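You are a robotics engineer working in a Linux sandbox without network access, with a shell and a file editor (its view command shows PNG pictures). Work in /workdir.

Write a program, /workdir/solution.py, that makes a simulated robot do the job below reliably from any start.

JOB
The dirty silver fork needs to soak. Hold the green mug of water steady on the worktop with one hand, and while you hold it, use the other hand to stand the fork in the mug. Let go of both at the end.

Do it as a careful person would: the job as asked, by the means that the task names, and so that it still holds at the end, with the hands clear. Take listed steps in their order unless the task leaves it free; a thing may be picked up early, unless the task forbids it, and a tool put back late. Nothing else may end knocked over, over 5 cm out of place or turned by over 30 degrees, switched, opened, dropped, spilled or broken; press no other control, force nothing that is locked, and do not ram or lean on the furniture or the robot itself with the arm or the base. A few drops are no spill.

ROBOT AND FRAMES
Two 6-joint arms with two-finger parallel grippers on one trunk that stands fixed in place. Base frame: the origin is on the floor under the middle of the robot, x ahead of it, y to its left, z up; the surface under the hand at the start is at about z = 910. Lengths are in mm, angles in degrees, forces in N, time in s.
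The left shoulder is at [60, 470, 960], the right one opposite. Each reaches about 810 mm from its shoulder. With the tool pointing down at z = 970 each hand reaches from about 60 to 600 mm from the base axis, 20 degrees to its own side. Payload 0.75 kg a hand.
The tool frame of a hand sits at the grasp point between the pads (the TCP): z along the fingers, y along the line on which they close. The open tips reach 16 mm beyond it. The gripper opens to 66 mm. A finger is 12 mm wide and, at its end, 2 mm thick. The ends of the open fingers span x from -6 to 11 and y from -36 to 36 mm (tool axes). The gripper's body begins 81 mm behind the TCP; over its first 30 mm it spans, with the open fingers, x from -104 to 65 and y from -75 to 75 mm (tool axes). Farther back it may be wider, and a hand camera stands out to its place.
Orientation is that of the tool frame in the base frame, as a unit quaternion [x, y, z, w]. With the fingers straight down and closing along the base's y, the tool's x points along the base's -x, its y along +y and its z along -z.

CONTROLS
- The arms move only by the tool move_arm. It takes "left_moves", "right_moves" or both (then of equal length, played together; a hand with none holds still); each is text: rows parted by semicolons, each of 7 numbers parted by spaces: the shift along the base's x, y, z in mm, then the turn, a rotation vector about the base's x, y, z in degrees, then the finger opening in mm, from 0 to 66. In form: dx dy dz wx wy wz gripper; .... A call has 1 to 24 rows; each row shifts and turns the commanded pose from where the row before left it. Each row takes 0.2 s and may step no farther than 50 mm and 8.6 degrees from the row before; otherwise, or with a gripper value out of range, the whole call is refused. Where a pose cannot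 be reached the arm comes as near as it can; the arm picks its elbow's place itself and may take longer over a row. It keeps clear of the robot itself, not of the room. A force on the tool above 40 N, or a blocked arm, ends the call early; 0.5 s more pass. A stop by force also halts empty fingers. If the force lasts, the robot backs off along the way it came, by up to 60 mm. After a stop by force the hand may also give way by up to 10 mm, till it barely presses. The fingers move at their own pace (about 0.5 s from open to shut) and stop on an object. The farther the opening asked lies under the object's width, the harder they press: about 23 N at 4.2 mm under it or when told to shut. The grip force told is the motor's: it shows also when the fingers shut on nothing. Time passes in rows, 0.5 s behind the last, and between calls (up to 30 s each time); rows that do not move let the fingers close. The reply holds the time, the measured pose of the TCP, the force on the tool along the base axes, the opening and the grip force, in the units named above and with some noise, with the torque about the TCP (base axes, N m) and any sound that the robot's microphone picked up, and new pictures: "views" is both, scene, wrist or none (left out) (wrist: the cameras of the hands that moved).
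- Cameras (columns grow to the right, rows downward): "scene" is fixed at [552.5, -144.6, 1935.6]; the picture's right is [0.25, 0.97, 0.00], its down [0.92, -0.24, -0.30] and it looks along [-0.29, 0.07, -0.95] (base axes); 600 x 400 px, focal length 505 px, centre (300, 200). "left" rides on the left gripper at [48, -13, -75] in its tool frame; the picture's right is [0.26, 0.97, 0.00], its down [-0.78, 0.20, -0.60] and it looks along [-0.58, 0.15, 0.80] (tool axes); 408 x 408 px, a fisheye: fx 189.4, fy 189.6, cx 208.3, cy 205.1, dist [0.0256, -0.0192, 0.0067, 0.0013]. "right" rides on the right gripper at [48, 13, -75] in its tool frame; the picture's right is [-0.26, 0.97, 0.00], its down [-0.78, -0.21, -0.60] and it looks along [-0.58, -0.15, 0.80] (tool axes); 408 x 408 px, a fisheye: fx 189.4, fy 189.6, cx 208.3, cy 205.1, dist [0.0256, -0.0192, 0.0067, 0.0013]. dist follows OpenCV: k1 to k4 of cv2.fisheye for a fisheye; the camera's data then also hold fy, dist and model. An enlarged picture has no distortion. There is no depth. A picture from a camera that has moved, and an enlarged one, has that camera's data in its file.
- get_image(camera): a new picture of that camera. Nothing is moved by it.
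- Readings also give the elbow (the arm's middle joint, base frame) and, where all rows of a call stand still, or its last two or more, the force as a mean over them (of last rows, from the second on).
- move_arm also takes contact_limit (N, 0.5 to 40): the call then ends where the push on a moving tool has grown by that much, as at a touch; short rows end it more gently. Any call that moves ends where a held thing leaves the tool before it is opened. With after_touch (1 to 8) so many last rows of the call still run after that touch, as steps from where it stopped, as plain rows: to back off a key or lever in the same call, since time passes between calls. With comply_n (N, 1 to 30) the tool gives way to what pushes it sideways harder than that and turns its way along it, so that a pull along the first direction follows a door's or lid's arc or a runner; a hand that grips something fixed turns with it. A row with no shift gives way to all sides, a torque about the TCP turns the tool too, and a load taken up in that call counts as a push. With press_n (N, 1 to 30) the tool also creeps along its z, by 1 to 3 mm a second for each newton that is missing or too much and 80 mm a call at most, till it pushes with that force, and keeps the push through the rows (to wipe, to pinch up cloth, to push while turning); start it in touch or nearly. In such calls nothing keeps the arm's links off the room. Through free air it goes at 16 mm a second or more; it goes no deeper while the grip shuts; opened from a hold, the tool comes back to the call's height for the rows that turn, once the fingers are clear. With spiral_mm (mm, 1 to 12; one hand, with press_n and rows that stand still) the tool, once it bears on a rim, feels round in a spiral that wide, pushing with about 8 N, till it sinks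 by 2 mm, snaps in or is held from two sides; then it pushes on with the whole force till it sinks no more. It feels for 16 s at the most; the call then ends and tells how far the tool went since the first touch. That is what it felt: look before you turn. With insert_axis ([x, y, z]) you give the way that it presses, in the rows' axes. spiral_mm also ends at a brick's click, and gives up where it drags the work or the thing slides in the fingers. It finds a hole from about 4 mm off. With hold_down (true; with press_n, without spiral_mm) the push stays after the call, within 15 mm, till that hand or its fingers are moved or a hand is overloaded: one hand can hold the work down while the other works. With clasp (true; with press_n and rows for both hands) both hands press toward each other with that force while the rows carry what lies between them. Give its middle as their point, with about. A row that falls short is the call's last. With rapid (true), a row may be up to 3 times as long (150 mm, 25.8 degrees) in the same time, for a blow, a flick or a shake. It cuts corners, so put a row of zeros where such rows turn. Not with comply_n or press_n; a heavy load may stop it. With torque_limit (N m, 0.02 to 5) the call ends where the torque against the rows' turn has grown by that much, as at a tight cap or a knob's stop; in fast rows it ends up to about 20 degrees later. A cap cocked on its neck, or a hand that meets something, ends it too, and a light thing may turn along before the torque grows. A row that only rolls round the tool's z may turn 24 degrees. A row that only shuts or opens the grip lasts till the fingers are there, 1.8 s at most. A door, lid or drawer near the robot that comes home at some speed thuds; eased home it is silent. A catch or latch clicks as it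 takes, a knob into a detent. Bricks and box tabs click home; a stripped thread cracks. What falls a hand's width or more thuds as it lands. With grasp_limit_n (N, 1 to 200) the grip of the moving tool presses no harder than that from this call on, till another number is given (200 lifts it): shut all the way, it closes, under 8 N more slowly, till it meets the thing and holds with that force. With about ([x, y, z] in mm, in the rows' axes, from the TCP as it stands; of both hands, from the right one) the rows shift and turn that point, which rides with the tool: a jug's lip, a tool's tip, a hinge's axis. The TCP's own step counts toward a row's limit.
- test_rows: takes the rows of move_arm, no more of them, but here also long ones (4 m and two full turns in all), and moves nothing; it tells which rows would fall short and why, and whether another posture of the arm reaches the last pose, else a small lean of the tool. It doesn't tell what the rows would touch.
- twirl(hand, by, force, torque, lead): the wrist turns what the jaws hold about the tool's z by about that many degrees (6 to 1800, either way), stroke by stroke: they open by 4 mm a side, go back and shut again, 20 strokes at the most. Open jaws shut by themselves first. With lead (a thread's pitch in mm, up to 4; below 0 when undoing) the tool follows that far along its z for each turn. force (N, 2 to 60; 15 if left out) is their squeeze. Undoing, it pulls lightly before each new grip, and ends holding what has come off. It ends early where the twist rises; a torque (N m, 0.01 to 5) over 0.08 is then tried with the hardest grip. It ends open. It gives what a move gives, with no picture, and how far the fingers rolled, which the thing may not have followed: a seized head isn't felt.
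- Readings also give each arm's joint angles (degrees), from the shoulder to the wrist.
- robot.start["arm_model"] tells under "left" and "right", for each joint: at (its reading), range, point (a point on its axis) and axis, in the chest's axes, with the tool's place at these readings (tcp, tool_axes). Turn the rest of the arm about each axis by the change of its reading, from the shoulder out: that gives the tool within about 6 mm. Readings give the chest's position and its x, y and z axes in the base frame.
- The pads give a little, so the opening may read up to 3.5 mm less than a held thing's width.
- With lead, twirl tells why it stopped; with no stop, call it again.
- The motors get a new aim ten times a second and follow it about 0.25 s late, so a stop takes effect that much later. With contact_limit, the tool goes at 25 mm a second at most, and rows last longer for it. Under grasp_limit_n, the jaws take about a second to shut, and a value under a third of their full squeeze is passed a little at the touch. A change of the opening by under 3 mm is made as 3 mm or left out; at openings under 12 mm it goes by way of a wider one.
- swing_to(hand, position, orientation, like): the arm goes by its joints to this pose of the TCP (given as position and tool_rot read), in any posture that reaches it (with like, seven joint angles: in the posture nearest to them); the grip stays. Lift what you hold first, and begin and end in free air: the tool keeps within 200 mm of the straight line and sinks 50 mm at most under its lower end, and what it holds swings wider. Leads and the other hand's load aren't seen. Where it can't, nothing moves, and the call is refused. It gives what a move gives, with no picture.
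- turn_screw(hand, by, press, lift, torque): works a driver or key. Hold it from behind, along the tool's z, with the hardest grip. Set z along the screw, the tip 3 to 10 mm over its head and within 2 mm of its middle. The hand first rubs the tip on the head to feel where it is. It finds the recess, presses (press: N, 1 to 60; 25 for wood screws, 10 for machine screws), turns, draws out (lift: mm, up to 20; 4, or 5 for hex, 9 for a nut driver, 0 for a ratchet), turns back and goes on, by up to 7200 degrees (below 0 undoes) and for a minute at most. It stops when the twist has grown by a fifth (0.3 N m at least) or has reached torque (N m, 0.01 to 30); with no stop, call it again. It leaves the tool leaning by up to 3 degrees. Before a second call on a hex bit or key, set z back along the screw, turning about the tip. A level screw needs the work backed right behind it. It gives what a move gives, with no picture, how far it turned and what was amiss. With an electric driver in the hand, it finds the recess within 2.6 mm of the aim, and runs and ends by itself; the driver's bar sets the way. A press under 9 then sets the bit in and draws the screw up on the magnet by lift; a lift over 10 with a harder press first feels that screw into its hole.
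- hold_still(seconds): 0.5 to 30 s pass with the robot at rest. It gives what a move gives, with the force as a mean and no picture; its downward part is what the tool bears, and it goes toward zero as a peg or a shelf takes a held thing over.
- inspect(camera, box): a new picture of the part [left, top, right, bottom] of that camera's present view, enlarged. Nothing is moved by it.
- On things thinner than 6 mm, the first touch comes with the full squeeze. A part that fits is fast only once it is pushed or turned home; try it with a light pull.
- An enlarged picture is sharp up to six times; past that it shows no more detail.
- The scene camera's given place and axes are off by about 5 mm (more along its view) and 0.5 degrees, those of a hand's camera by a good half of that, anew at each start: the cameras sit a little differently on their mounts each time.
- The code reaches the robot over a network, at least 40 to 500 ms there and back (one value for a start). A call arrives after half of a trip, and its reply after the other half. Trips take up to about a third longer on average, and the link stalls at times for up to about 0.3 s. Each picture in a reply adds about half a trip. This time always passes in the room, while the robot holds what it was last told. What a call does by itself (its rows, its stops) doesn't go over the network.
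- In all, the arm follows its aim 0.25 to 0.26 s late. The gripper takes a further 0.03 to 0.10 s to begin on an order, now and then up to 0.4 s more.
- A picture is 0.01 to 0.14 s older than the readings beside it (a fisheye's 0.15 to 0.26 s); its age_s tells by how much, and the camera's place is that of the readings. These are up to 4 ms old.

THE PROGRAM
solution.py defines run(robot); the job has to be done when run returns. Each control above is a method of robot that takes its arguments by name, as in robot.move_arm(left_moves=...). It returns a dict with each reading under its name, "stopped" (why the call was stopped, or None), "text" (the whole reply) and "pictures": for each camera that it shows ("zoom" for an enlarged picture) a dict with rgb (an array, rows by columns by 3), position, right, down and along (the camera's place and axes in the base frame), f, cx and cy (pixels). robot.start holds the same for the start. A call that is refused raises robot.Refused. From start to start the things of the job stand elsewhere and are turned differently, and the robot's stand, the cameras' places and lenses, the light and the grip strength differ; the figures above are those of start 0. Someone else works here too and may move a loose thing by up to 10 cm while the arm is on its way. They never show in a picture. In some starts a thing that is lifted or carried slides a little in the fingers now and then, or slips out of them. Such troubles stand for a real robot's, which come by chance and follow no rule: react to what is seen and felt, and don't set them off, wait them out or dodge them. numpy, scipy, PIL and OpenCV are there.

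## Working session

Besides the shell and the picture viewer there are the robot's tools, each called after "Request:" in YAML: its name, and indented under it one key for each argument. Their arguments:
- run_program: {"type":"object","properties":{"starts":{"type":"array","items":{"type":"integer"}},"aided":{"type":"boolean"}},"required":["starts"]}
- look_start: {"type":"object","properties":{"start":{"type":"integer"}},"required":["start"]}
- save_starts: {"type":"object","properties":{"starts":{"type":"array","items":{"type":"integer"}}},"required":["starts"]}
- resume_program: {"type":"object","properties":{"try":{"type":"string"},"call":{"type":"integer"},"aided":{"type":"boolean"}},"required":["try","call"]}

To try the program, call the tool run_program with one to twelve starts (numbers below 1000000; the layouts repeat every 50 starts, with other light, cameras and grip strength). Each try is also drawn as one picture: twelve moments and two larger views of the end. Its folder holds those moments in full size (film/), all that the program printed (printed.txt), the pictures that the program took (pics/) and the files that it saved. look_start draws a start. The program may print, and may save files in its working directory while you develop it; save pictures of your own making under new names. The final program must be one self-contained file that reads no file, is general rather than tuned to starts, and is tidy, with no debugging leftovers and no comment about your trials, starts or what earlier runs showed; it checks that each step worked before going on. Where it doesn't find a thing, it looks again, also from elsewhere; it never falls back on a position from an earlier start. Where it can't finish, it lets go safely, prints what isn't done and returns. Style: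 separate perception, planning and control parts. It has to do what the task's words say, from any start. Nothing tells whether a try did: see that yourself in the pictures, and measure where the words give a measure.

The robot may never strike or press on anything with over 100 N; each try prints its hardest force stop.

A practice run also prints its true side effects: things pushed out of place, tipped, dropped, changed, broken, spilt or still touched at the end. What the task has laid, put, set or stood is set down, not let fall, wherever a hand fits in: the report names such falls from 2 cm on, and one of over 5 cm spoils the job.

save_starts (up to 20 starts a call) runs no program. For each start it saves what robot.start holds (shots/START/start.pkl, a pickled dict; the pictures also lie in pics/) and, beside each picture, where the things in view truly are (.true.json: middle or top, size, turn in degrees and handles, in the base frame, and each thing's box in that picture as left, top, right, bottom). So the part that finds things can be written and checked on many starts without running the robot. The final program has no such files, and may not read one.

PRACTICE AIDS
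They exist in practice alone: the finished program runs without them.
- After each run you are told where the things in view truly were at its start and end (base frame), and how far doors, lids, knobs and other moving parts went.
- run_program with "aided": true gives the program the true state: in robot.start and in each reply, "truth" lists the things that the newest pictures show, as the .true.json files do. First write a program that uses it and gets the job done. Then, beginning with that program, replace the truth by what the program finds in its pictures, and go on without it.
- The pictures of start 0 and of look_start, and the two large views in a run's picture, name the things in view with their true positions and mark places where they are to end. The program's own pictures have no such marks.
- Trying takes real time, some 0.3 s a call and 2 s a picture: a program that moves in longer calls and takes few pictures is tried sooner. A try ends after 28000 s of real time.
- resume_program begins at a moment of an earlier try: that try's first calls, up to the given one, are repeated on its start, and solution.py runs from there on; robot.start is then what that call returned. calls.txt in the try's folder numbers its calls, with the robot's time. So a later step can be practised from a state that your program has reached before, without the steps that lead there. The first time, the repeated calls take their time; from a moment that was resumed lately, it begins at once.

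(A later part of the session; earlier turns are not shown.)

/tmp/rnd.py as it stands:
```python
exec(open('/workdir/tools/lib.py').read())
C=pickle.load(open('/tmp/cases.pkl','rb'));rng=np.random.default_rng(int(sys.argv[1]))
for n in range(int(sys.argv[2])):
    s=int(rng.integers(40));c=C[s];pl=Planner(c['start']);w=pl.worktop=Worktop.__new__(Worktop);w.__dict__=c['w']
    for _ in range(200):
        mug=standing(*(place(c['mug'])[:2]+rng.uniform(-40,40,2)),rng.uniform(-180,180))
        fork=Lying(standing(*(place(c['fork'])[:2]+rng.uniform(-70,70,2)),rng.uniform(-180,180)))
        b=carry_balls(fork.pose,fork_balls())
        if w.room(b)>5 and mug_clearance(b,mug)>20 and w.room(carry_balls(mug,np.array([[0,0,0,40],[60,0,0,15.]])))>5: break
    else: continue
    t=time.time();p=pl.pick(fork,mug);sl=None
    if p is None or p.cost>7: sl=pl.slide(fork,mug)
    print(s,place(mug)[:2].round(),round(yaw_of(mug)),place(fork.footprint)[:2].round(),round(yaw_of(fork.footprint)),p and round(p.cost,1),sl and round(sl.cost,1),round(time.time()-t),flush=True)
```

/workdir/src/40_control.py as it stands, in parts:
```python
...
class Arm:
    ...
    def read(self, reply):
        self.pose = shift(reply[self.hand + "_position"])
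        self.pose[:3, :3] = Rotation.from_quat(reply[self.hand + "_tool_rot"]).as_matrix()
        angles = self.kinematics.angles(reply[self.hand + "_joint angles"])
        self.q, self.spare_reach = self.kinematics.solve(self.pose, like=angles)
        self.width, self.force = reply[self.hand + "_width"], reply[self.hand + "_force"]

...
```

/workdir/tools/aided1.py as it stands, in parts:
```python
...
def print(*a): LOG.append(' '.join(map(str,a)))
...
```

```bash
cd /workdir && cat /tmp/f175.py; cat tools/lib.py tools/dev.py tools/devrun.py tools/build.sh; wc -l /tmp/rnd1.txt; pgrep -af rnd.py
```

```text
exec(open('/workdir/tools/lib.py').read())
L=load('/workdir/runs/033_start175')
g=[(i,d) for i,d in enumerate(L) if d['call']=='get_image'][:6]
ims=[];lab=[]
for i,d in g:
    c,p=list(d['pictures'].items())[0];v=View(p);im=bgr(p);m=open_worktop(v)
    gs=fork_guesses(v);print(i,c,[(place(x)[:2].round(),round(yaw_of(x))) for x in gs])
    im2=im.copy();im2[m==0]//=3
    if i<6:
        ims+=[im,im2];lab+=[str(i),'']
cv2.imwrite('/workdir/view/v.png',np.vstack([cv2.resize(np.hstack(ims[:2]),(1632,544)),np.hstack(ims[2:])]))
import glob,pickle,json,sys,time
sys.path.insert(0,'/workdir/tools')
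for f in sorted(glob.glob('/workdir/src/*.py')): exec(compile(open(f).read(),f,'exec'))
np.set_printoptions(precision=1,suppress=True,linewidth=170)
def yaw_of(pose): return bearing(pose[..., :3, 0])
def shot(s):
    st=pickle.load(open(f'/workdir/shots/{s}/start.pkl','rb'))
    T=json.load(open(f'/workdir/shots/{s}/pics/000_scene.true.json'))['things']
    return st,*true_poses(T)
def true_poses(T):
    m=[t for t in T if t['name']=='dirty mug' and t['foot_top_z'][0]<914]
    f=[t for t in T if t['name']=='dirty fork']
    mug=fork=None
    if m: m=m[0];c=np.array(m['centre'])-18.8*heading(m['yaw']);mug=standing(c[0],c[1],m['yaw'])
    if f: f=f[0];fork=standing(*f['centre'][:2],f['yaw'])
    return mug,fork
from mont import mont
def load(run):
    if isinstance(run,int): run=glob.glob(f'/workdir/runs/{run:03d}_*')[0]
    L=pickle.load(open(run+'/log.pkl','rb'))
    for d in L:
        for p in d['pictures'].values(): p['rgb']=cv2.imdecode(p.pop('png'),1)
    return L
def pics(L,tag): return [(d,p) for d in L if d['tag']==tag for c,p in d['pictures'].items() if c=='zoom']
def bgr(p): return p['rgb'][:,:,::-1].copy()
def draw(view_pic,pts,col=(0,255,255),im=None,r=1):
    im=bgr(view_pic) if im is None else im
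    for u in View(view_pic).pixels(pts):
        if np.all(np.abs(u)<5000): cv2.circle(im,(int(round(u[0]*4)),int(round(u[1]*4))),r*4,col,-1,cv2.LINE_AA,2)
    return im
def sq(im): return cv2.resize(im,(400,400)) if im.shape[1]<500 else cv2.resize(im,(400,267))
def tfork(T):
    f=[t for t in T if t['name']=='dirty fork'];return f[0] if f else None
# ---------------- dev only ----------------
import pickle
def yaw_of(pose): return bearing(pose[..., :3, 0])
class Rec:
    def __init__(s,robot):
        s.r=robot;s.start=robot.start;s.Refused=robot.Refused;s.log=[];s.tag='';s.truth=robot.start.get('truth');s.arms=None;s.seen={}
        s.keep('start',{},robot.start)
    def keep(s,name,kw,r):
        d={k:v for k,v in r.items() if k not in('pictures','text')}
        d['pictures']={c:{**{k:v for k,v in p.items() if k!='rgb'},'png':cv2.imencode('.png',p['rgb'])[1]} for c,p in r.get('pictures',{}).items()}
        d['call']=name;d['kw']=kw;d['tag']=s.tag
        if s.arms: d['poses']={h:a.pose.copy() for h,a in s.arms.items()};d['widths']={h:a.width for h,a in s.arms.items()}
        if r.get('truth'): s.truth=r['truth']
        s.log.append(d)
    def __getattr__(s,name):
        def f(**kw):
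            r=getattr(s.r,name)(**kw);s.keep(name,kw,r);return r
        return f
    def note(s,**kw): s.log.append(dict(call='note',tag=s.tag,pictures={},**kw))
    def save(s): pickle.dump(s.log,open('log.pkl','wb'))
def true_mug(T):
    m=[t for t in T if t['name']=='dirty mug' and t['foot_top_z'][0]<914.5]
    if m: m=m[0];c=np.array(m['centre'])-18.8*heading(m['yaw']);return standing(c[0],c[1],m['yaw'])
def true_fork(T):
    f=[t for t in T if t['name']=='dirty fork']
    return f[0] if f else None
np.set_printoptions(precision=1,suppress=True,linewidth=170)
# ---- dev run ----
import time,traceback,functools
LOG=[];CUR={}
def say(*a): LOG.append(' '.join(map(str,a)))
def _tf():
    R=CUR['R']
    if not R.truth: return ''
    f=true_fork(R.truth);m=[t for t in R.truth if t['name']=='dirty mug' and t['foot_top_z'][0]<915]
    tm=true_mug(R.truth)
    return ('| F %d %d %d y%d t%d z%d'%(*f['centre'],f['yaw'],f['tilt'],f['foot_top_z'][0]) if f else '| F-')+(' M-' if tm is None else ' M %d %d y%d'%(*place(tm)[:2],yaw_of(tm)))
def _p(p): return 'None' if p is None else '(%d %d %d y%d)'%(*place(p),yaw_of(p))
def _wrapfit(name):
    f=globals()[name]
    @functools.wraps(f)
    def g(*a,**k):
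        r=r0=f(*a,**k);R=CUR['R']
        if name=='fit_fork': a=(a[0],a[1].pose,*a[2:]);r=(r[0].pose,*r[1:],np.argmax(r[0].evidence))
        d=gap(a[1],r[0]) if name not in('fit_held_fork',) else gap(np.eye(4),inverse(a[1])@r[0])
        if name=='fit_standing_fork': d=d[:0]
        if name=='fit_raised_fork': d[:3]=spot(r[0],FORK_TIP)-spot(a[1],FORK_TIP);CUR['tips']=spot(r[0],FORK_TIP)
        vs=a[0] if isinstance(a[0],list) else [a[0]]
        R.note(fit=name,args=a[1:],kw=k,result=r,views=[(v.index,v.eye,v.axes) for v in vs])
        say('   ',name[4:],[v.index for v in vs],d.round(0).astype(int).tolist(),*[np.round(np.asarray(x,float),2).tolist() for x in r[1:]],('tips '+str(CUR['tips'].round(0)) if name=='fit_raised_fork' else ''),_tf() if name in('fit_raised_fork','fit_standing_fork') else '')
        return r0
    globals()[name]=g
for _n in ('fit_mug','fit_fork','fit_held_fork','fit_raised_fork','fit_standing_fork'): _wrapfit(_n)
_vi=View.__init__
def _vinit(s,p): _vi(s,p);s.index=len(CUR['R'].log)-1
View.__init__=_vinit
def _wrap(cls,name,show):
    f=getattr(cls,name)
    def g(s,*a,**k):
        R=CUR['R'];old=R.tag
        if cls is Job: R.tag=name
        t=time.time()
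        try: r=f(s,*a,**k)
        except Trouble as e:
            if not getattr(e,'said',0): e.said=1;say('!!',name,e,_tf())
            raise
        finally: R.tag=old
        m=show(s,a,r)
        if m is not None: say(name,m)
        return r
    setattr(cls,name,g)
def _note(s,**k): CUR['R'].note(**k)
_wrap(Job,'survey',lambda s,a,r:(_note(s,survey=(s.mug,r.pose),heights=((s.planner.worktop.distances==0)*Worktop.HEIGHTS).max(-1).astype(np.uint8)),f'fork{_p(r.pose)} lie{np.argmax(r.evidence)} mug{_p(s.mug)} front {s.planner.worktop.front} {_tf()}')[1])
_wrap(Job,'find_mug_again',lambda s,a,r:f'{_p(s.mug)} {_tf()}')
_wrap(Job,'take_fork',lambda s,a,r:f'w {a[0].width} {_tf()}')
_wrap(Job,'lay_fork',lambda s,a,r:f'{_tf()}')
_wrap(Job,'approach_mug',lambda s,a,r:f'err {r[1].round(0)}')
_wrap(Job,'hold_mug',lambda s,a,r:f'w {a[0].width} {_tf()}')
_wrap(Job,'lower_fork',lambda s,a,r:'')
_wrap(Job,'check_end',lambda s,a,r:_tf())
_wrap(Planner,'pick',lambda s,a,r:None if any(f.name=='slide' for f in traceback.extract_stack()) else r and f'{r.cost:.1f} {r.hand} {"" if r.lay_at is None else "lay"+_p(r.lay_at)} x{r.grip[0,3]:.0f} pitch {np.degrees(np.arccos(r.grip[0,2])):.0f} cant {np.degrees(np.arcsin(r.grip[1,2])):.0f} cam {np.sign(r.grip[1,1]):.0f}')
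_wrap(Planner,'draw_out',lambda s,a,r:None if r is None else place(r).round(0))
_fin=Planner.finish
def _finish(s,*a,**k):
    r=_fin(s,*a,**k)
    if traceback.extract_stack()[-2].name!='useful_grips': say('finish',r and '%.1f %s facing %d'%(r.cost,'HTW'[r.kind],bearing(r.final[:3,2])))
    return r
Planner.finish=_finish
_send=Arm.send
def _snd(s,steps,**k):
    r=_send(s,steps,**k)
    if r: say('!! stop',s.hand,len(CUR['R'].log)-1,r[:90],'q',s.q.round(0))
    return r
Arm.send=_snd
_td=Arm.touch_down
def _tdn(s,floor):
    z=place(s.pose)[2];p=s.pose;r=_td(s,floor);say('    touch',r,'moved',gap(p,s.pose).round(0),'above limit',round(place(s.pose)[2]-floor),'w',s.width);return r
Arm.touch_down=_tdn
_run=run
def run(robot):
    R=CUR['R']=Rec(robot)
    if 'left' not in R.start.get('pictures',{}): R.start=dict(R.start,pictures={c:R.get_image(camera=c)['pictures'][c] for c in ('scene',)+HANDS})
    t=time.time();_ji=Job.__init__
    def ji(s,r): _ji(s,r);R.arms=s.arms
    Job.__init__=ji
    try: _run(R)
    except Exception: say(traceback.format_exc());print('EXC',traceback.format_exc()[-300:])
    finally:
        Job.__init__=_ji;say('calls',len(R.log),'real',round(time.time()-t),'clock',[d['clock'] for d in R.log if 'clock' in d][-1]);R.save();open('log.txt','w').write('\n'.join(LOG)+'\n')
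_wrap(Job,'slide_mug',lambda s,a,r:f'{a[1].hand} {a[1].kind} {a[1].offset} {_tf()}')
#!/bin/bash
cd /workdir; cat src/*.py "$@" > solution.py
300 /tmp/rnd1.txt
```

```bash
cd /workdir && python3 - <<'E'
import re
rows=open('/tmp/rnd1.txt').read().splitlines()
bad=[]
import collections
c=collections.Counter()
for r in rows:
    t=r.split()
    pick,slide=t[-3],t[-2]
    try: p=float(pick)
    except: p=99
    c[min(int(p),10)]+=1
    if p>7: print(r)
print(sorted(c.items()))
E
cat /tmp/rnd.py; cat runs/033_start202/log.txt | cut -c1-220
```

```text
1 [420. 115.] 75 [561. -73.] -108 8.0 7.9 45
15 [607. 185.] -91 [517. -55.] -154 11.1 4.4 5
36 [400. 339.] -59 [532.   4.] -119 None 7.4 8
2 [555. 220.] -109 [448. 109.] 116 8.2 3.3 5
15 [576. 149.] 59 [ 579. -104.] 115 10.5 9.3 8
2 [578. 232.] 16 [450.  91.] 149 None 7.8 1
2 [551. 206.] 27 [440.  58.] -95 7.2 6.8 5
30 [460.  68.] -136 [ 566. -136.] 112 9.2 9.2 22
2 [567. 242.] 147 [442.  93.] 56 None 3.8 1
[(0, 83), (1, 47), (2, 68), (3, 38), (4, 27), (5, 20), (6, 7), (7, 2), (8, 2), (9, 1), (10, 5)]
exec(open('/workdir/tools/lib.py').read())
C=pickle.load(open('/tmp/cases.pkl','rb'));rng=np.random.default_rng(int(sys.argv[1]))
for n in range(int(sys.argv[2])):
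    s=int(rng.integers(40));c=C[s];pl=Planner(c['start']);w=pl.worktop=Worktop.__new__(Worktop);w.__dict__=c['w']
    for _ in range(200):
        mug=standing(*(place(c['mug'])[:2]+rng.uniform(-40,40,2)),rng.uniform(-180,180))
        fork=Lying(standing(*(place(c['fork'])[:2]+rng.uniform(-70,70,2)),rng.uniform(-180,180)))
        b=carry_balls(fork.pose,fork_balls())
        if w.room(b)>5 and mug_clearance(b,mug)>20 and w.room(carry_balls(mug,np.array([[0,0,0,40],[60,0,0,15.]])))>5: break
    else: continue
    t=time.time();p=pl.pick(fork,mug);sl=None
    if p is None or p.cost>7: sl=pl.slide(fork,mug)
    print(s,place(mug)[:2].round(),round(yaw_of(mug)),place(fork.footprint)[:2].round(),round(yaw_of(fork.footprint)),p and round(p.cost,1),sl and round(sl.cost,1),round(time.time()-t),flush=True)
    mug [6] [8, 45, 0, 0, 0, -90] 0.62 0.84  
    fork [8] [-1, -2, 0, 0, 0, -2] 0.76 0.54 0.0  
    mug [3] [-1, 0, 0, 0, 0, 2] 0.34 0.74  
    mug [4] [-16, -3, 0, 0, 0, 0] 0.39 0.16  
    mug [5] [15, 4, 0, 0, 0, -5] 0.43 0.58  
survey fork(462 36 910 y173) lie0 mug(588 213 910 y-90) front 292.0 | F 455 37 921 y173 t0 z910 M 582 212 y-89
pick 11.1 left lay(350 0 910 y100) x-19 pitch 120 cant 0 cam -1
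    mug [16] [-10, -2, 0, -1, 1, -1] 0.44 1.08  
    mug [20] [0, 1, 0, 0, 0, 0] 0.33 1.1  
    mug [25] [1, -2, 0, 0, 0, 6] 0.26 -0.32  
hold_mug w 12.5 | F 455 37 921 y173 t0 z910 M 583 210 y-84
!! stop left 27 stopped in row 13 (left hand): the held thing left the tool; the commanded pose is now the q [ -40.   37.   53.   15.   65. -112.]
!! slide_mug the left arm was stopped | F 455 37 921 y173 t0 z910 M 581 208 y-84
    mug [36] [3, 45, 0, 0, 0, -84] 0.62 0.83  
    fork [38] [-1, -2, 0, 0, 0, -2] 0.75 0.54 0.0  
    mug [33] [-1, 0, 0, 0, 0, 0] 0.33 0.68  
    mug [34] [-16, -3, 0, 0, 0, 5] 0.4 0.22  
    mug [35] [13, 4, 0, 0, 0, -2] 0.37 0.66  
survey fork(462 36 910 y173) lie0 mug(587 208 910 y-84) front 292.0 | F 455 37 921 y173 t0 z910 M 581 208 y-84
pick 9.2 left lay(380 0 910 y119) x-19 pitch 120 cant 0 cam -1
    fork [45] [-11, 5, -2, -1, 0, 0] 0.5 0.4 0.0  
    fork [49] [4, 0, -3, 0, 0, 0] 0.48 0.19 0.0  
    touch True moved [ 0. -0. -6.  0. -0. -0.] above limit 24 w 35.3
    held_fork [56] [2, -2, -4, -1, -5, 2] 0.55 0.21  
take_fork w 7.2 | F 456 40 966 y173 t0 z955 M 581 208 y-84
    touch True moved [  1.  -1. -18.  -0.  -1.   0.] above limit 27 w 6.8
lay_fork | F 382 -9 921 y120 t0 z910 M 581 208 y-84
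    mug [69] [3, 45, 0, 0, 0, -84] 0.62 0.83  
    fork [71] [-3, 5, 0, 0, 0, 0] 0.64 0.49 0.0  
    mug [66] [-1, 0, 0, 0, 0, 0] 0.33 0.69  
    mug [67] [-16, -4, 0, 0, 0, 5] 0.4 0.28  
    mug [68] [14, 5, 0, 0, 0, -2] 0.38 0.67  
survey fork(389 -10 910 y120) lie0 mug(586 208 910 y-84) front 292.0 | F 382 -9 921 y120 t0 z910 M 581 208 y-84
pick 7.5 right  x-70 pitch 62 cant 0 cam -1
    fork [79] [-5, 4, -2, -2, 1, -3] 0.73 0.44 0.0  
    fork [82] [0, 0, 1, 0, 0, 0] 0.72 0.52 0.0  
    touch True moved [ 1.  0. -8.  1.  0. -0.] above limit 19 w 33.4
    held_fork [89] [-2, -1, 3, -1, -2, 0] 0.68 0.43  
take_fork w 9.5 | F 382 -8 966 y121 t1 z954 M 581 208 y-84
    mug [92] [3, 45, 0, 0, 0, -84] 0.62 0.84  
find_mug_again (587 208 910 y-84) | F 382 -8 966 y121 t1 z955 M 581 208 y-84
finish 7.1 W facing -120
    held_fork [97] [3, 0, -16, -2, 13, 0] 0.51 0.02  
    mug [101] [1, -1, 0, 0, 0, 2] 0.59 0.87  
    mug [105] [-7, 5, -3, 0, 1, 5] 0.47 1.27  
    mug [108] [-10, 1, -1, 0, 1, 3] 0.36 0.64  
    mug [110] [1, -1, 0, 0, 0, 2] 0.55 0.87  
    raised_fork [101, 105, 108] [30, -27, -11, -4, 1, 0] [0.43, 0.53, 0.27] [0.02, 0.04, 0.01] tips [ 616.  179. 1036.] | F 559 144 1123 y52 t111 z1028 M 582 207 y-82
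    mug [114] [-6, -2, -1, 2, 1, -10] 0.46 -0.16  
    mug [117] [-9, 2, -3, 0, 2, 1] 0.38 1.05  
    mug [120] [-10, 1, -1, 0, 2, 3] 0.36 0.67  
    mug [122] [1, -1, 0, 0, 0, 3] 0.56 0.87  
    raised_fork [101, 105, 108, 114, 117, 120] [4, -37, -16, -9, 12, -1] [0.23, 0.46, 0.13, 0.33, 0.4, 0.21] [-0.06, 0.09, 0.02, 0.08, 0.03, 0.01] tips [ 590.  169. 1030.] | F 560 144 1122 y51 t111 z1027 M 582 207 y-82
approach_mug err [  4. -37. -16.]
    mug [126] [1, 0, 1, 0, 0, 0] 0.39 0.65  
    mug [132] [-2, 3, 0, 0, 0, -4] 0.36 0.79  
hold_mug w 4.9 | F 560 144 1120 y51 t111 z1025 M 579 210 y-88
!! lower_fork the right arm fell short | F 546 171 1008 y79 t94 z910 M 579 212 y-87
    mug [140] [2, 50, 0, 0, 0, -87] 0.55 0.81  
find_mug_again (585 213 910 y-87) | F 545 172 1008 y66 t94 z910 M 579 212 y-87
finish None
    touch True moved [  1.   1. -12.   1.  -2.  -0.] above limit 34 w 5.3
lay_fork | F 423 -70 921 y119 t0 z910 M 579 212 y-87
    mug [156] [6, 46, 0, 0, 0, -87] 0.62 0.84  
    fork [158] [0, 0, 0, 0, 0, -1] 0.63 0.48 0.0  
    mug [153] [-1, 0, 0, 0, 0, 0] 0.34 0.71  
    mug [154] [-15, -3, 0, 0, 0, 0] 0.39 0.23  
    mug [155] [15, 2, 0, 0, 0, -5] 0.41 0.56  
survey fork(429 -70 910 y119) lie0 mug(585 213 910 y-87) front 292.0 | F 423 -70 921 y119 t0 z910 M 579 212 y-87
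    mug [167] [6, 46, 0, 0, 0, -87] 0.62 0.83  
    fork [169] [0, 0, 0, 0, 0, -1] 0.63 0.48 0.0  
    mug [164] [-1, 0, 0, 0, 0, 0] 0.33 0.71  
    mug [165] [-15, -3, 0, 0, 0, -1] 0.38 0.24  
    mug [166] [14, 3, 0, 0, 0, -4] 0.41 0.54  
survey fork(429 -70 910 y119) lie0 mug(585 213 910 y-87) front 292.0 | F 423 -70 921 y119 t0 z910 M 579 212 y-87
    mug [178] [6, 46, 0, 0, 0, -87] 0.62 0.83  
    fork [180] [0, 0, 0, 0, 0, -1] 0.63 0.48 0.0  
    mug [175] [-1, 0, 0, 0, 0, 0] 0.33 0.71  
    mug [176] [-15, -3, 0, 0, 0, 0] 0.38 0.17  
    mug [177] [14, 3, 0, 0, 0, -4] 0.41 0.57  
survey fork(429 -70 910 y119) lie0 mug(585 213 910 y-87) front 292.0 | F 423 -70 921 y119 t0 z910 M 579 212 y-87
    mug [189] [6, 46, 0, 0, 0, -87] 0.61 0.83  
    fork [191] [0, 0, 0, 0, 0, -1] 0.63 0.48 0.0  
    mug [186] [-1, 0, 0, 0, 0, 0] 0.33 0.7  
    mug [187] [-15, -3, 0, 0, 0, -3] 0.39 0.26  
    mug [188] [14, 3, 0, 0, 0, -4] 0.41 0.54  
survey fork(429 -70 910 y119) lie0 mug(585 213 910 y-87) front 292.0 | F 423 -70 921 y119 t0 z910 M 579 212 y-87
    mug [200] [6, 46, 0, 0, 0, -87] 0.62 0.84  
    fork [202] [0, 0, 0, 0, 0, -1] 0.63 0.48 0.0  
    mug [197] [-1, 0, 0, 0, 0, 0] 0.33 0.7  
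    mug [198] [-15, -3, 0, 0, 0, -2] 0.39 0.31  
    mug [199] [15, 3, 0, 0, 0, -6] 0.41 0.54  
survey fork(429 -70 910 y119) lie0 mug(585 213 910 y-87) front 292.0 | F 423 -70 921 y119 t0 z910 M 579 212 y-87
    mug [211] [6, 46, 0, 0, 0, -87] 0.62 0.84  
    fork [213] [0, 0, 0, 0, 0, -1] 0.63 0.48 0.0  
    mug [208] [-1, 0, 0, 0, 0, 0] 0.33 0.7  
    mug [209] [-15, -3, 0, 0, 0, -2] 0.38 0.3  
    mug [210] [14, 3, 0, 0, 0, -5] 0.4 0.54  
survey fork(429 -70 910 y119) lie0 mug(585 213 910 y-87) front 292.0 | F 423 -70 921 y119 t0 z910 M 579 212 y-87
calls 219 real 558 clock 229.9
```

```bash
cd /workdir && cat tools/trace.py; python3 tools/trace.py 033_start202 12 30; python3 tools/trace.py 033_start202 90 142
```

```text
# usage: trace.py RUN from to
exec(open('/workdir/tools/lib.py').read())
L=load('/workdir/runs/'+sys.argv[1]);a,b=int(sys.argv[2]),int(sys.argv[3])
for i,d in enumerate(L[a:b],a):
    if d['call']!='move_arm': continue
    h='left' if 'left_moves' in d['kw'] else 'right'
    rows=np.array([r.split() for r in d['kw'][h+'_moves'].split(';')],float)
    t=tfork(d['truth']) if d.get('truth') else None
    print(i,d['tag'][:8],h[0],len(rows),'cmd',rows[:,:6].sum(0).round(0),'g',rows[-1,6],'pos',np.round(d[h+'_position']),'q',np.round(np.array(d[h+'_joint angles'])[[0,1,3,4,5,6]]),'F',np.round(d[h+'_force']),'w',d[h+'_width'],(d['stopped'] or '')[:60],'P' if 'press_n' in d['kw'] else '')
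14 slide_mu l 24 cmd [ 236. -285. -184.  -41.   31.   80.] g 66.0 pos [ 552.  156. 1048.] q [ 37.  29.  56. -15.  70. 110.] F [-17.  14.  -8.] w 66.1  
15 slide_mu l 1 cmd [0. 0. 0. 0. 0. 0.] g 66.0 pos [ 553.  156. 1048.] q [ 37.  29.  56. -15.  70. 110.] F [-18.  15.  -8.] w 66.1  
18 hold_mug l 4 cmd [  9.  -3. -35.  -2.   1.  -1.] g 44.0 pos [ 562.  151. 1018.] q [ 36.  30.  59. -13.  64. 109.] F [ 2. -3.  6.] w 44.1  
19 hold_mug l 3 cmd [-3.  4. 30. -2. -2. -0.] g 44.0 pos [ 561.  153. 1021.] q [ 36.  30.  59. -12.  64. 108.] F [ 16. -12.   1.] w 44.1  
22 hold_mug l 8 cmd [ 23.  -6. -52.   2.   1.   0.] g 44.0 pos [579. 149. 991.] q [ 35.  35.  56. -13.  62. 108.] F [-20.  14.  -7.] w 44.1  
23 hold_mug l 2 cmd [-1. -1.  9. -1. -0. -0.] g 44.0 pos [580. 148. 997.] q [ 35.  35.  56. -12.  63. 108.] F [-17.  13.  -8.] w 44.1  
24 hold_mug l 6 cmd [0. 0. 0. 0. 0. 0.] g 0.0 pos [582. 148. 997.] q [ 35.  35.  55. -12.  62. 108.] F [-9.  6.  0.] w 12.5  
27 slide_mu l 13 cmd [-18. -35. -12.   1.   1.   0.] g 0.0 pos [562. 114. 989.] q [ 40.  37.  53. -15.  64. 112.] F [ 5. -5.  3.] w 0.0 stopped in row 13 (left hand): the held thing left the tool; 
28  l 3 cmd [0. 0. 0. 0. 0. 0.] g 44.0 pos [562. 114. 989.] q [ 40.  37.  53. -15.  64. 112.] F [ 1. -0.  1.] w 43.7  
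29  l 11 cmd [-36.   9.  96.  -3.  -2.  -0.] g 44.0 pos [ 529.  122. 1067.] q [ 41.  28.  53. -14.  71. 112.] F [ 2. -1. -8.] w 43.7  
94  r 24 cmd [  60.  175.  199.   70. -101.   34.] g 0.0 pos [ 482.  110. 1187.] q [ 44.  44.  36.  76.  37. -30.] F [-21. -21.  -6.] w 9.5  
95  r 12 cmd [ 66.  20. -90. -12. -37. -23.] g 0.0 pos [ 544.  129. 1100.] q [ 48.  52.  38.  96.  12. -94.] F [-1. -3.  5.] w 9.5  
96  r 9 cmd [-7. -7. 83.  7. -7. -0.] g 0.0 pos [ 540.  123. 1178.] q [  48.   52.   30.  103.   12. -101.] F [ -8. -13.  10.] w 9.5  
99  r 3 cmd [-8. -5. 22.  2. -1.  1.] g 0.0 pos [ 540.  123. 1179.] q [  48.   52.   30.  105.   12. -103.] F [ 7. 10. -9.] w 9.5  
100  r 2 cmd [  6.   4. -17.  -1.   1.  -0.] g 0.0 pos [ 539.  123. 1182.] q [  48.   52.   29.  102.   12. -100.] F [ -6. -11.   8.] w 9.5  
103 approach l 24 cmd [ 106. -265. -146.   25.  -33.   26.] g 66.0 pos [ 422.  175. 1094.] q [ 63.   8. 104. -84.  72. 108.] F [-0.  2.  5.] w 66.1  
104 approach l 1 cmd [0. 0. 0. 0. 0. 0.] g 66.0 pos [ 422.  174. 1094.] q [ 63.   8. 104. -84.  72. 108.] F [-2.  3.  4.] w 66.1  
107 approach l 17 cmd [133.  75. -33.  -7.  41. -21.] g 66.0 pos [ 550.  248. 1056.] q [ 28.  13.  81. -14.  52.  25.] F [-16.   6.  -6.] w 66.1  
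113 approach l 20 cmd [ 23.  85.  60. -29. -17. -73.] g 66.0 pos [ 576.  331. 1116.] q [ -5.  29.  60.  66.  89. -88.] F [-22.  -2.  -7.] w 66.1  
116 approach l 22 cmd [-98. -97.  30.  26.  -6.  68.] g 66.0 pos [ 484.  231. 1137.] q [ 38.  -4.  96. -32.  42.  39.] F [ 13. -10.   6.] w 66.1  
119 approach l 7 cmd [ 75.  17. -88.   2.  19.   4.] g 66.0 pos [ 549.  251. 1058.] q [ 28.  13.  81. -14.  52.  25.] F [-16.   8.  -7.] w 66.1  
125 hold_mug l 6 cmd [ 13.  -4. -27.   1.   1.   2.] g 30.0 pos [ 564.  248. 1030.] q [ 28.  17.  79. -16.  52.  28.] F [-16.  10.  -5.] w 30.0  
128 hold_mug l 8 cmd [ 22.  -2. -26.  -1.  -1.  -0.] g 30.0 pos [ 584.  244. 1006.] q [ 27.  22.  78. -15.  48.  28.] F [-14.   6.  -1.] w 30.0  
129 hold_mug l 3 cmd [-6.  7. 16.  0. -1.  0.] g 30.0 pos [ 583.  248. 1004.] q [ 27.  21.  78. -16.  49.  28.] F [ 20. -11.   1.] w 30.0  
130 hold_mug l 2 cmd [ 2. -1. -9.  1.  1. -0.] g 30.0 pos [ 583.  249. 1004.] q [ 27.  21.  78. -16.  49.  27.] F [ 0. -0. -2.] w 30.0  
131 hold_mug l 6 cmd [0. 0. 0. 0. 0. 0.] g 0.0 pos [ 583.  249. 1004.] q [ 27.  21.  78. -16.  49.  27.] F [-3.  1.  0.] w 4.9  
134 lower_fo r 24 cmd [  10.   35. -176.  -15.   12.   -0.] g 0.0 pos [ 543.  149. 1085.] q [ 50.  59.  26.  59.  10. -58.] F [11.  1. 13.] w 6.1  
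135 lower_fo r 4 cmd [-11.  10. -14.  -1.   0.  -0.] g 0.0 pos [ 536.  164. 1004.] q [ 51.  64.  27.  51.  10. -48.] F [-10.  -4.  12.] w 5.7  
136  l 3 cmd [0. 0. 0. 0. 0. 0.] g 30.0 pos [ 584.  251. 1004.] q [ 27.  21.  78. -16.  49.  27.] F [ 2. -0. -1.] w 30.0  
137  l 10 cmd [-43.   4.  57.  -0.   0.  -0.] g 30.0 pos [ 545.  252. 1055.] q [ 29.  13.  80. -15.  56.  28.] F [16. -7.  1.] w 30.0  
138  l 17 cmd [-224.  184.  166.   -2.  -10.  -20.] g 66.0 pos [ 323.  438. 1238.] q [-14. -35.  97.  28.  82. -35.] F [10. -0.  8.] w 66.1  
```

```bash
cd /workdir && ls runs/033_start202 | head; cat tools/raw.py; python3 tools/raw.py 033_start202:16,20,25,97,101,105,108,114,117,120,126,132
```

```text
calls.txt
film
film.png
log.pkl
log.txt
pics
printed.txt
solution.py
exec(open('/workdir/tools/lib.py').read())
ims=[];lab=[]
for arg in sys.argv[1:]:
    run,idx=arg.split(':');L=load('/workdir/runs/'+run)
    for i in map(int,idx.split(',')):
        p=list(L[i]['pictures'].values())[0];im=bgr(p)
        ims.append(im[:400,:400] if im.shape[1]<500 else (im[:,100:500] if 'zoom' in L[i]['pictures'] else cv2.resize(im,(400,267))));lab.append(f'{run[9:]}:{i}')
cv2.imwrite('/workdir/view/v.png',mont(ims,min(4,len(ims)),lab))
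```

View /workdir/view/v.png

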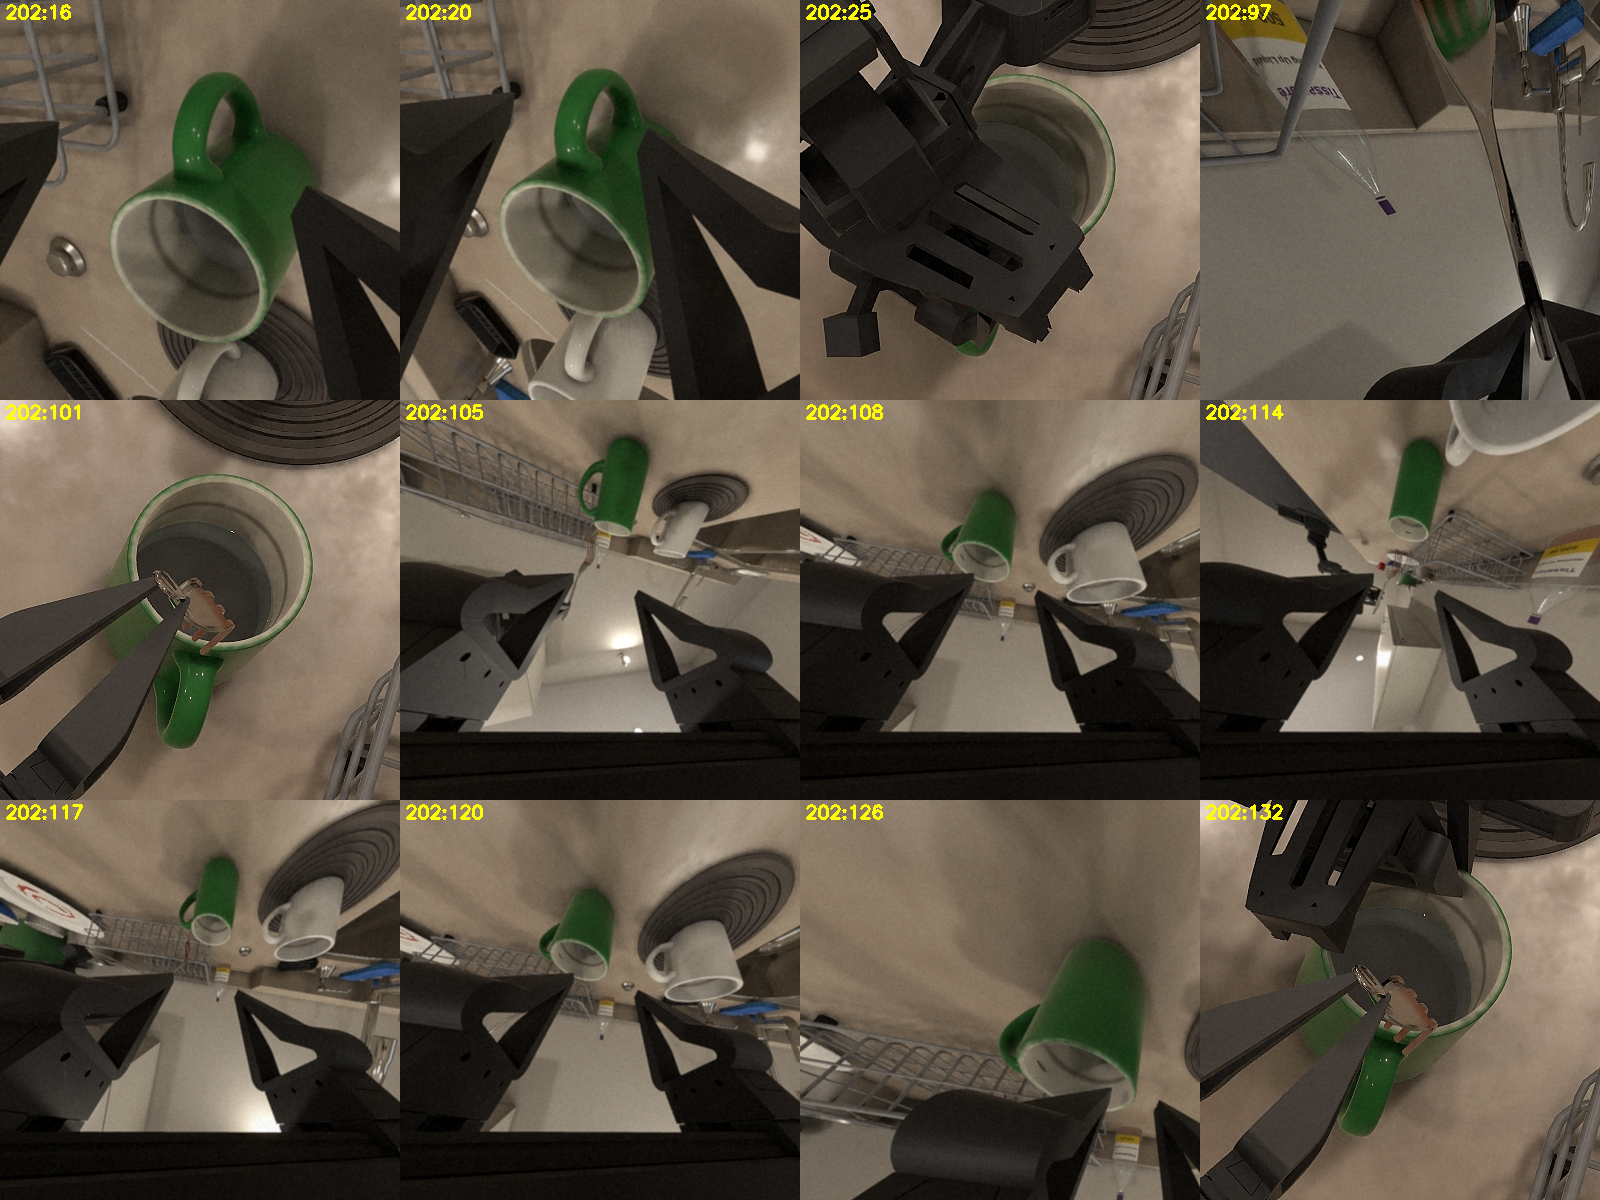

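```bash
cd /workdir && grep -H "slide_mug" runs/*/log.txt | cut -c1-200; for r in $(grep -l "^slide_mug" runs/*/log.txt); do d=$(basename $(dirname $r)); echo $d; grep -E "^(survey|pick|hold_mug|finish)" $r | head -8 | cut -c1-150; python3 tools/trace.py $d 12 32 | cut -c1-200; done
```

```text
runs/013_start2/log.txt:slide_mug left 1 [-19.5 -33.8   0. ] | F 455 37 921 y173 t0 z910 M 563 185 y-83
runs/018_start2/log.txt:slide_mug left 1 [-19.5 -33.8   0. ] | F 455 37 921 y173 t0 z910 M 564 182 y-87
runs/028_start52/log.txt:slide_mug left 0 [-19.5 -33.8   0. ] | F 455 37 921 y173 t0 z910 M 574 192 y-85
runs/029_start102/log.txt:slide_mug left 1 [-19.5 -33.8   0. ] | F 455 37 921 y173 t0 z910 M 564 181 y-87
runs/029_start152/log.txt:slide_mug left 0 [-19.5 -33.8   0. ] | F 455 37 921 y173 t0 z910 M 567 178 y-85
runs/033_start202/log.txt:!! slide_mug the left arm was stopped | F 455 37 921 y173 t0 z910 M 581 208 y-84
013_start2
survey fork(471 48 910 y172) mug(596 224 910 y-90) front 300.0 | F 455 37 921 y173 t0 z910 M 582 212 y-89
pick 8.4 left ['lay', -25.0, 120.0, 0.0, 180.0, 0.0, 8.2]
pick 7.1 left ['lay', -25.0, 120.0, 0.0, 180.0, 0.0, 6.9]
pick 5.3 left ['lay', -25.0, 120.0, 0.0, 180.0, 0.0, 5.0]
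pick 7.9 left ['lay', -25.0, 120.0, 0.0, 180.0, 0.0, 7.7]
pick 9.4 left ['lay', -25.0, 120.0, 0.0, 180.0, 0.0, 9.2]
hold_mug w 10.6 | F 455 37 921 y173 t0 z910 M 585 211 y-88
survey fork(471 48 910 y172) mug(578 197 910 y-82) front 300.0 | F 455 37 921 y173 t0 z910 M 563 185 y-83
14 hold_mug l 4 cmd [  9.  -0. -18.  -1.   1.  -3.] g 30.0 pos [545. 138. 984.] q [ 48.  29.  80. -60.  52.  87.] F [ 2. -3.  7.] w 30.1  
15 hold_mug l 3 cmd [ 4.  1.  6. -0. -0.  1.] g 30.0 pos [547. 141. 984.] q [ 47.  29.  79. -59.  53.  86.] F [-12.  12.  -1.] w 30.1  
16 hold_mug l 3 cmd [ 2. -5. 16. -1. -2. -1.] g 30.0 pos [550. 138. 990.] q [ 47.  29.  78. -59.  52.  86.] F [-6.  6. -3.] w 30.1  
19 hold_mug l 10 cmd [ 41.   9. -32.   2.  -1.   9.] g 30.0 pos [589. 144. 969.] q [ 46.  39.  66. -61.  59.  89.] F [-17.  16.  -1.] w 30.1  
20 hold_mug l 6 cmd [0. 0. 0. 0. 0. 0.] g 0.0 pos [591. 145. 968.] q [ 45.  40.  65. -61.  60.  89.] F [-16.  17.  -0.] w 10.6  
23 slide_mu l 13 cmd [-21. -36.  -0.  -0.   0.  -0.] g 0.0 pos [573. 115. 968.] q [ 49.  42.  61. -60.  64.  89.] F [-13.  21.   0.] w 10.6  
24 slide_mu l 3 cmd [0. 0. 0. 0. 0. 0.] g 30.0 pos [573. 115. 968.] q [ 49.  42.  61. -60.  64.  90.] F [ 6. -7.  3.] w 29.7  
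25 slide_mu l 10 cmd [-58. -15.  57.  -1.  -1.  -0.] g 30.0 pos [ 516.   92. 1007.] q [ 55.  36.  64. -59.  70.  90.] F [ 15. -20.  -1.] w 29.7  
26 survey l 24 cmd [-188.  382.  150.   -8.   29.  -29.] g 66.0 pos [ 332.  478. 1181.] q [-10. -30. 100.  11.  84. -20.] F [11. -0. 10.] w 65.7  
27 survey l 1 cmd [0. 0. 0. 0. 0. 0.] g 66.0 pos [ 331.  477. 1180.] q [-10. -31. 100.  11.  84. -20.] F [10.  1. 11.] w 65.7  
018_start2
survey fork(471 48 910 y172) mug(596 224 910 y-90) front 300.0 | F 455 37 921 y173 t0 z910 M 582 212 y-89
pick 8.4 left ['lay', -25.0, 120.0, 0.0, 180.0, 0.0, 8.2]
pick 7.1 left ['lay', -25.0, 120.0, 0.0, 180.0, 0.0, 6.9]
pick 7.0 left ['lay', -25.0, 120.0, 0.0, 180.0, 0.0, 6.8]
pick 7.9 left ['lay', -25.0, 120.0, 0.0, 180.0, 0.0, 7.7]
pick 9.4 left ['lay', -25.0, 120.0, 0.0, 180.0, 0.0, 9.2]
hold_mug w 11.0 | F 455 37 921 y173 t0 z910 M 583 210 y-88
survey fork(471 48 910 y172) mug(578 194 910 y-87) front 300.0 | F 455 37 921 y173 t0 z910 M 564 182 y-87
14 hold_mug l 4 cmd [  9.   0. -19.  -1.   1.  -3.] g 30.0 pos [544. 139. 983.] q [ 48.  29.  80. -59.  52.  87.] F [ 0. -3.  6.] w 30.1  
15 hold_mug l 3 cmd [ 4.  0. 25. -2. -2. -0.] g 30.0 pos [548. 142. 984.] q [ 47.  29.  80. -59.  52.  85.] F [-3.  3. -6.] w 30.1  
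16 hold_mug l 3 cmd [ 0. -3. 15. -1. -2. -0.] g 30.0 pos [550. 140. 992.] q [ 47.  28.  79. -59.  52.  86.] F [-0. -2. -7.] w 30.1  
19 hold_mug l 9 cmd [ 40.   6. -48.   3.  -0.   8.] g 30.0 pos [587. 144. 968.] q [ 45.  38.  68. -61.  57.  89.] F [-15.  14.  -2.] w 30.1  
20 hold_mug l 6 cmd [0. 0. 0. 0. 0. 0.] g 0.0 pos [589. 145. 968.] q [ 45.  38.  68. -61.  57.  89.] F [-10.  11.  -0.] w 11.0  
23 slide_mu l 13 cmd [-21. -36.  -1.  -0.   0.  -0.] g 0.0 pos [571. 114. 967.] q [ 49.  41.  63. -59.  61.  89.] F [-14.  20.  -0.] w 11.0  
24 slide_mu l 3 cmd [0. 0. 0. 0. 0. 0.] g 30.0 pos [571. 114. 967.] q [ 49.  41.  63. -60.  61.  89.] F [ 6. -6.  2.] w 29.9  
25 slide_mu l 10 cmd [-59. -13.  55.  -1.  -1.  -0.] g 30.0 pos [ 512.   94. 1004.] q [ 55.  34.  68. -59.  67.  90.] F [ 15. -20.  -2.] w 29.9  
26 survey l 24 cmd [-185.  381.  152.   -7.   29.  -27.] g 66.0 pos [ 331.  477. 1179.] q [-10. -31. 100.  11.  83. -20.] F [11.  0. 10.] w 65.9  
27 survey l 1 cmd [0. 0. 0. 0. 0. 0.] g 66.0 pos [ 331.  477. 1179.] q [-10. -31. 100.  11.  83. -20.] F [10.  0.  9.] w 65.9  
028_start52
survey fork(463 45 910 y173) lie0 mug(586 221 910 y-90) front 296.0 | F 455 37 921 y173 t0 z910 M 582 212 y-89
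pick 8.7 left lay(380 0 910 y119) x-19 pitch 120 cant 0 cam -1
pick 4.6 left lay(380 180 910 y-100) x-19 pitch 120 cant 0 cam -1
pick 4.4 left lay(380 120 910 y-120) x-19 pitch 120 cant 0 cam -1
pick 7.3 left lay(380 0 910 y119) x-19 pitch 120 cant 0 cam -1
pick 9.1 left lay(380 0 910 y119) x-19 pitch 120 cant 0 cam -1
hold_mug w 16.2 | F 455 37 921 y173 t0 z910 M 582 211 y-87
survey fork(464 45 910 y173) lie0 mug(579 201 910 y-85) front 296.0 | F 455 37 921 y173 t0 z910 M 574 192 y-85
14 slide_mu l 24 cmd [ 233. -277. -184.  -41.   31.   80.] g 66.0 pos [ 550.  165. 1048.] q [ 37.  27.  59. -15.  68. 110.] F [-18.  14.  -7.] w 65.9  
15 slide_mu l 1 cmd [0. 0. 0. 0. 0. 0.] g 66.0 pos [ 551.  164. 1048.] q [ 37.  27.  59. -15.  68. 110.] F [-17.  13.  -6.] w 65.9  
18 hold_mug l 4 cmd [ 15. -13. -23.  -2.   0.  -1.] g 44.0 pos [ 564.  150. 1024.] q [ 36.  31.  58. -13.  64. 109.] F [-20.  13.  -6.] w 43.9  
21 hold_mug l 8 cmd [ 20.  -2. -29.  -0.   0.   1.] g 44.0 pos [584. 148. 995.] q [ 35.  36.  54. -13.  63. 109.] F [-12.   8.  -2.] w 43.9  
22 hold_mug l 3 cmd [-5.  3. 23. -1. -2. -0.] g 44.0 pos [584. 148. 996.] q [ 35.  36.  55. -13.  63. 109.] F [ 25. -17.   5.] w 43.9  
23 hold_mug l 3 cmd [-3.  1. -2.  0.  0. -0.] g 44.0 pos [581. 151. 994.] q [ 35.  34.  57. -13.  62. 110.] F [ 26. -17.   4.] w 43.9  
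24 hold_mug l 2 cmd [  0.   0. -13.   0.   1.   0.] g 44.0 pos [580. 151. 991.] q [ 35.  34.  57. -13.  61. 110.] F [ 17. -13.   5.] w 43.9  
25 hold_mug l 6 cmd [0. 0. 0. 0. 0. 0.] g 0.0 pos [580. 151. 992.] q [ 35.  34.  57. -13.  61. 110.] F [10. -6.  2.] w 16.2  
28 slide_mu l 13 cmd [-18. -35. -11.   1.   1.   0.] g 0.0 pos [562. 121. 992.] q [ 39.  36.  55. -16.  64. 114.] F [-17.  17.  -7.] w 14.4  
29 slide_mu l 3 cmd [0. 0. 0. 0. 0. 0.] g 44.0 pos [561. 122. 992.] q [ 39.  36.  55. -16.  64. 114.] F [-11.   9.  -5.] w 44.3  
30 slide_mu l 10 cmd [-39.   7.  76.  -2.  -1.  -0.] g 44.0 pos [ 526.  122. 1049.] q [ 42.  29.  56. -15.  70. 114.] F [ 22. -20.   7.] w 44.3  
31 survey l 24 cmd [-179.  306.  166.   36.  -29.  -72.] g 66.0 pos [ 350.  431. 1237.] q [ -8. -29.  92.  24.  82. -20.] F [10. -1. 11.] w 65.9  
029_start102
survey fork(461 41 910 y172) lie0 mug(589 218 910 y-91) front 292.0 | F 455 37 921 y173 t0 z910 M 582 212 y-89
hold_mug w 11.6 | F 455 37 921 y173 t0 z910 M 581 210 y-87
survey fork(461 42 910 y172) lie0 mug(571 187 910 y-87) front 292.0 | F 455 37 921 y173 t0 z910 M 564 181 y-87
pick 5.7 left lay(380 120 910 y-120) x-19 pitch 120 cant 0 cam -1
survey fork(390 129 910 y-120) lie0 mug(571 187 910 y-87) front 292.0 | F 385 121 921 y-120 t0 z910 M 564 181 y-87
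pick 3.2 left  x-49 pitch 75 cant 0 cam -1
survey fork(452 75 910 y-129) lie0 mug(571 187 910 y-87) front 292.0 | F 446 68 921 y-129 t0 z910 M 564 181 y-87
pick 4.6 left  x-46 pitch 90 cant 10 cam 1
14 slide_mu l 24 cmd [ 211. -303. -235.   10.  -11.   37.] g 66.0 pos [ 528.  136. 1003.] q [ 50.  27.  80. -60.  57.  88.] F [ 1. -2.  6.] w 65.9  
15 slide_mu l 1 cmd [0. 0. 0. 0. 0. 0.] g 66.0 pos [ 528.  136. 1002.] q [ 50.  27.  80. -60.  57.  88.] F [-1.  2.  4.] w 65.9  
18 hold_mug l 4 cmd [ 19.   1. -13.  -2.   1.  -1.] g 30.0 pos [545. 137. 986.] q [ 48.  29.  78. -59.  54.  87.] F [-14.  14.  -1.] w 30.0  
19 hold_mug l 3 cmd [ 1.  1. 29. -3. -2. -0.] g 30.0 pos [547. 136. 989.] q [ 48.  29.  78. -59.  53.  88.] F [-1. -0. -7.] w 30.0  
22 hold_mug l 10 cmd [ 40.   8. -50.   3.   1.   8.] g 30.0 pos [587. 144. 964.] q [ 46.  39.  66. -60.  59.  89.] F [-16.  17.  -0.] w 30.0  
23 hold_mug l 2 cmd [-1.  0.  9. -1. -1. -0.] g 30.0 pos [587. 144. 964.] q [ 46.  39.  66. -60.  59.  89.] F [-4.  3. -1.] w 30.0  
24 hold_mug l 6 cmd [0. 0. 0. 0. 0. 0.] g 0.0 pos [588. 146. 964.] q [ 45.  39.  66. -60.  59.  89.] F [ 6. -7.  1.] w 11.6  
27 slide_mu l 13 cmd [-20. -35. -13.   1.   1.   0.] g 0.0 pos [571. 117. 964.] q [ 49.  42.  61. -60.  64.  90.] F [-12.  21.   1.] w 11.6  
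28 slide_mu l 3 cmd [0. 0. 0. 0. 0. 0.] g 30.0 pos [571. 117. 965.] q [ 49.  42.  61. -60.  64.  90.] F [ 2. -2.  1.] w 29.6  
29 slide_mu l 10 cmd [-58. -16.  56.  -2.  -1.  -0.] g 30.0 pos [514.  92. 996.] q [ 55.  36.  66. -58.  69.  91.] F [ 12. -17.  -3.] w 29.6  
30 survey l 24 cmd [-191.  343.  211.  -10.   13.  -43.] g 66.0 pos [ 325.  438. 1231.] q [-12. -34.  97.  26.  82. -32.] F [8. 1. 8.] w 65.5  
31 survey l 2 cmd [-6. -1.  3.  0. -1. -1.] g 66.0 pos [ 320.  438. 1234.] q [-14. -35.  98.  28.  83. -35.] F [ 9. -1. 10.] w 65.5  
029_start152
survey fork(448 47 910 y173) lie0 mug(573 223 910 y-90) front 280.0 | F 455 37 921 y173 t0 z910 M 582 212 y-89
pick 10.4 left lay(380 0 910 y119) x-19 pitch 120 cant 0 cam -1
hold_mug w 15.8 | F 455 37 921 y173 t0 z910 M 581 211 y-86
survey fork(448 47 910 y173) lie0 mug(559 189 910 y-85) front 280.0 | F 455 37 921 y173 t0 z910 M 567 178 y-85
pick 4.6 left lay(380 180 910 y-100) x-19 pitch 120 cant 0 cam -1
survey fork(369 186 910 y-99) lie0 mug(559 189 910 y-85) front 280.0 | F 378 175 921 y-100 t0 z910 M 567 178 y-85
pick 2.6 left  x-49 pitch 75 cant 0 cam -1
finish 2.6 H facing 119
14 slide_mu l 24 cmd [ 221. -273. -184.  -41.   31.   80.] g 66.0 pos [ 539.  169. 1049.] q [ 37.  24.  63. -16.  67. 110.] F [-16.  12.  -7.] w 65.9  
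15 slide_mu l 1 cmd [0. 0. 0. 0. 0. 0.] g 66.0 pos [ 539.  169. 1049.] q [ 37.  24.  63. -16.  67. 110.] F [-16.  12.  -6.] w 65.9  
18 hold_mug l 6 cmd [ 27. -14. -27.  -2.   0.  -1.] g 44.0 pos [ 564.  151. 1021.] q [ 36.  30.  59. -14.  63. 109.] F [-10.   7.  -0.] w 44.1  
19 hold_mug l 3 cmd [-6.  8. 19. -1. -0.  0.] g 44.0 pos [ 563.  156. 1020.] q [ 36.  30.  59. -13.  64. 108.] F [ 21. -16.   3.] w 44.1  
22 hold_mug l 8 cmd [ 24.  -7. -49.   1.   1.   1.] g 44.0 pos [581. 152. 990.] q [ 35.  34.  58. -13.  61. 109.] F [-20.  14.  -4.] w 44.1  
23 hold_mug l 2 cmd [-2.  1. 12. -1. -1. -0.] g 44.0 pos [582. 152. 991.] q [ 35.  34.  57. -13.  61. 109.] F [14. -9.  4.] w 44.1  
24 hold_mug l 6 cmd [0. 0. 0. 0. 0. 0.] g 0.0 pos [582. 153. 992.] q [ 35.  34.  57. -13.  61. 108.] F [ 9. -6.  3.] w 15.8  
27 slide_mu l 13 cmd [-18. -35. -11.   1.   1.   0.] g 0.0 pos [568. 125. 993.] q [ 39.  36.  55. -16.  63. 112.] F [-15.  16.  -0.] w 14.6  
28 slide_mu l 4 cmd [-8. -5. 23. -2. -1. -0.] g 0.0 pos [562. 118. 994.] q [ 39.  35.  55. -15.  63. 113.] F [ 25. -18.   5.] w 14.6  
29 slide_mu l 3 cmd [0. 0. 0. 0. 0. 0.] g 44.0 pos [559. 114. 995.] q [ 40.  35.  55. -15.  63. 113.] F [ 15. -12.   0.] w 43.5  
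30 slide_mu l 10 cmd [-30.  14.  54.   1.  -0.   0.] g 44.0 pos [ 531.  123. 1045.] q [ 41.  29.  56. -16.  69. 114.] F [ 6. -4. -4.] w 43.5  
31 survey l 24 cmd [-207.  310.  170.   40.  -32.  -79.] g 66.0 pos [ 324.  438. 1245.] q [-14. -33.  94.  28.  85. -33.] F [10. -2. 10.] w 65.5  
```

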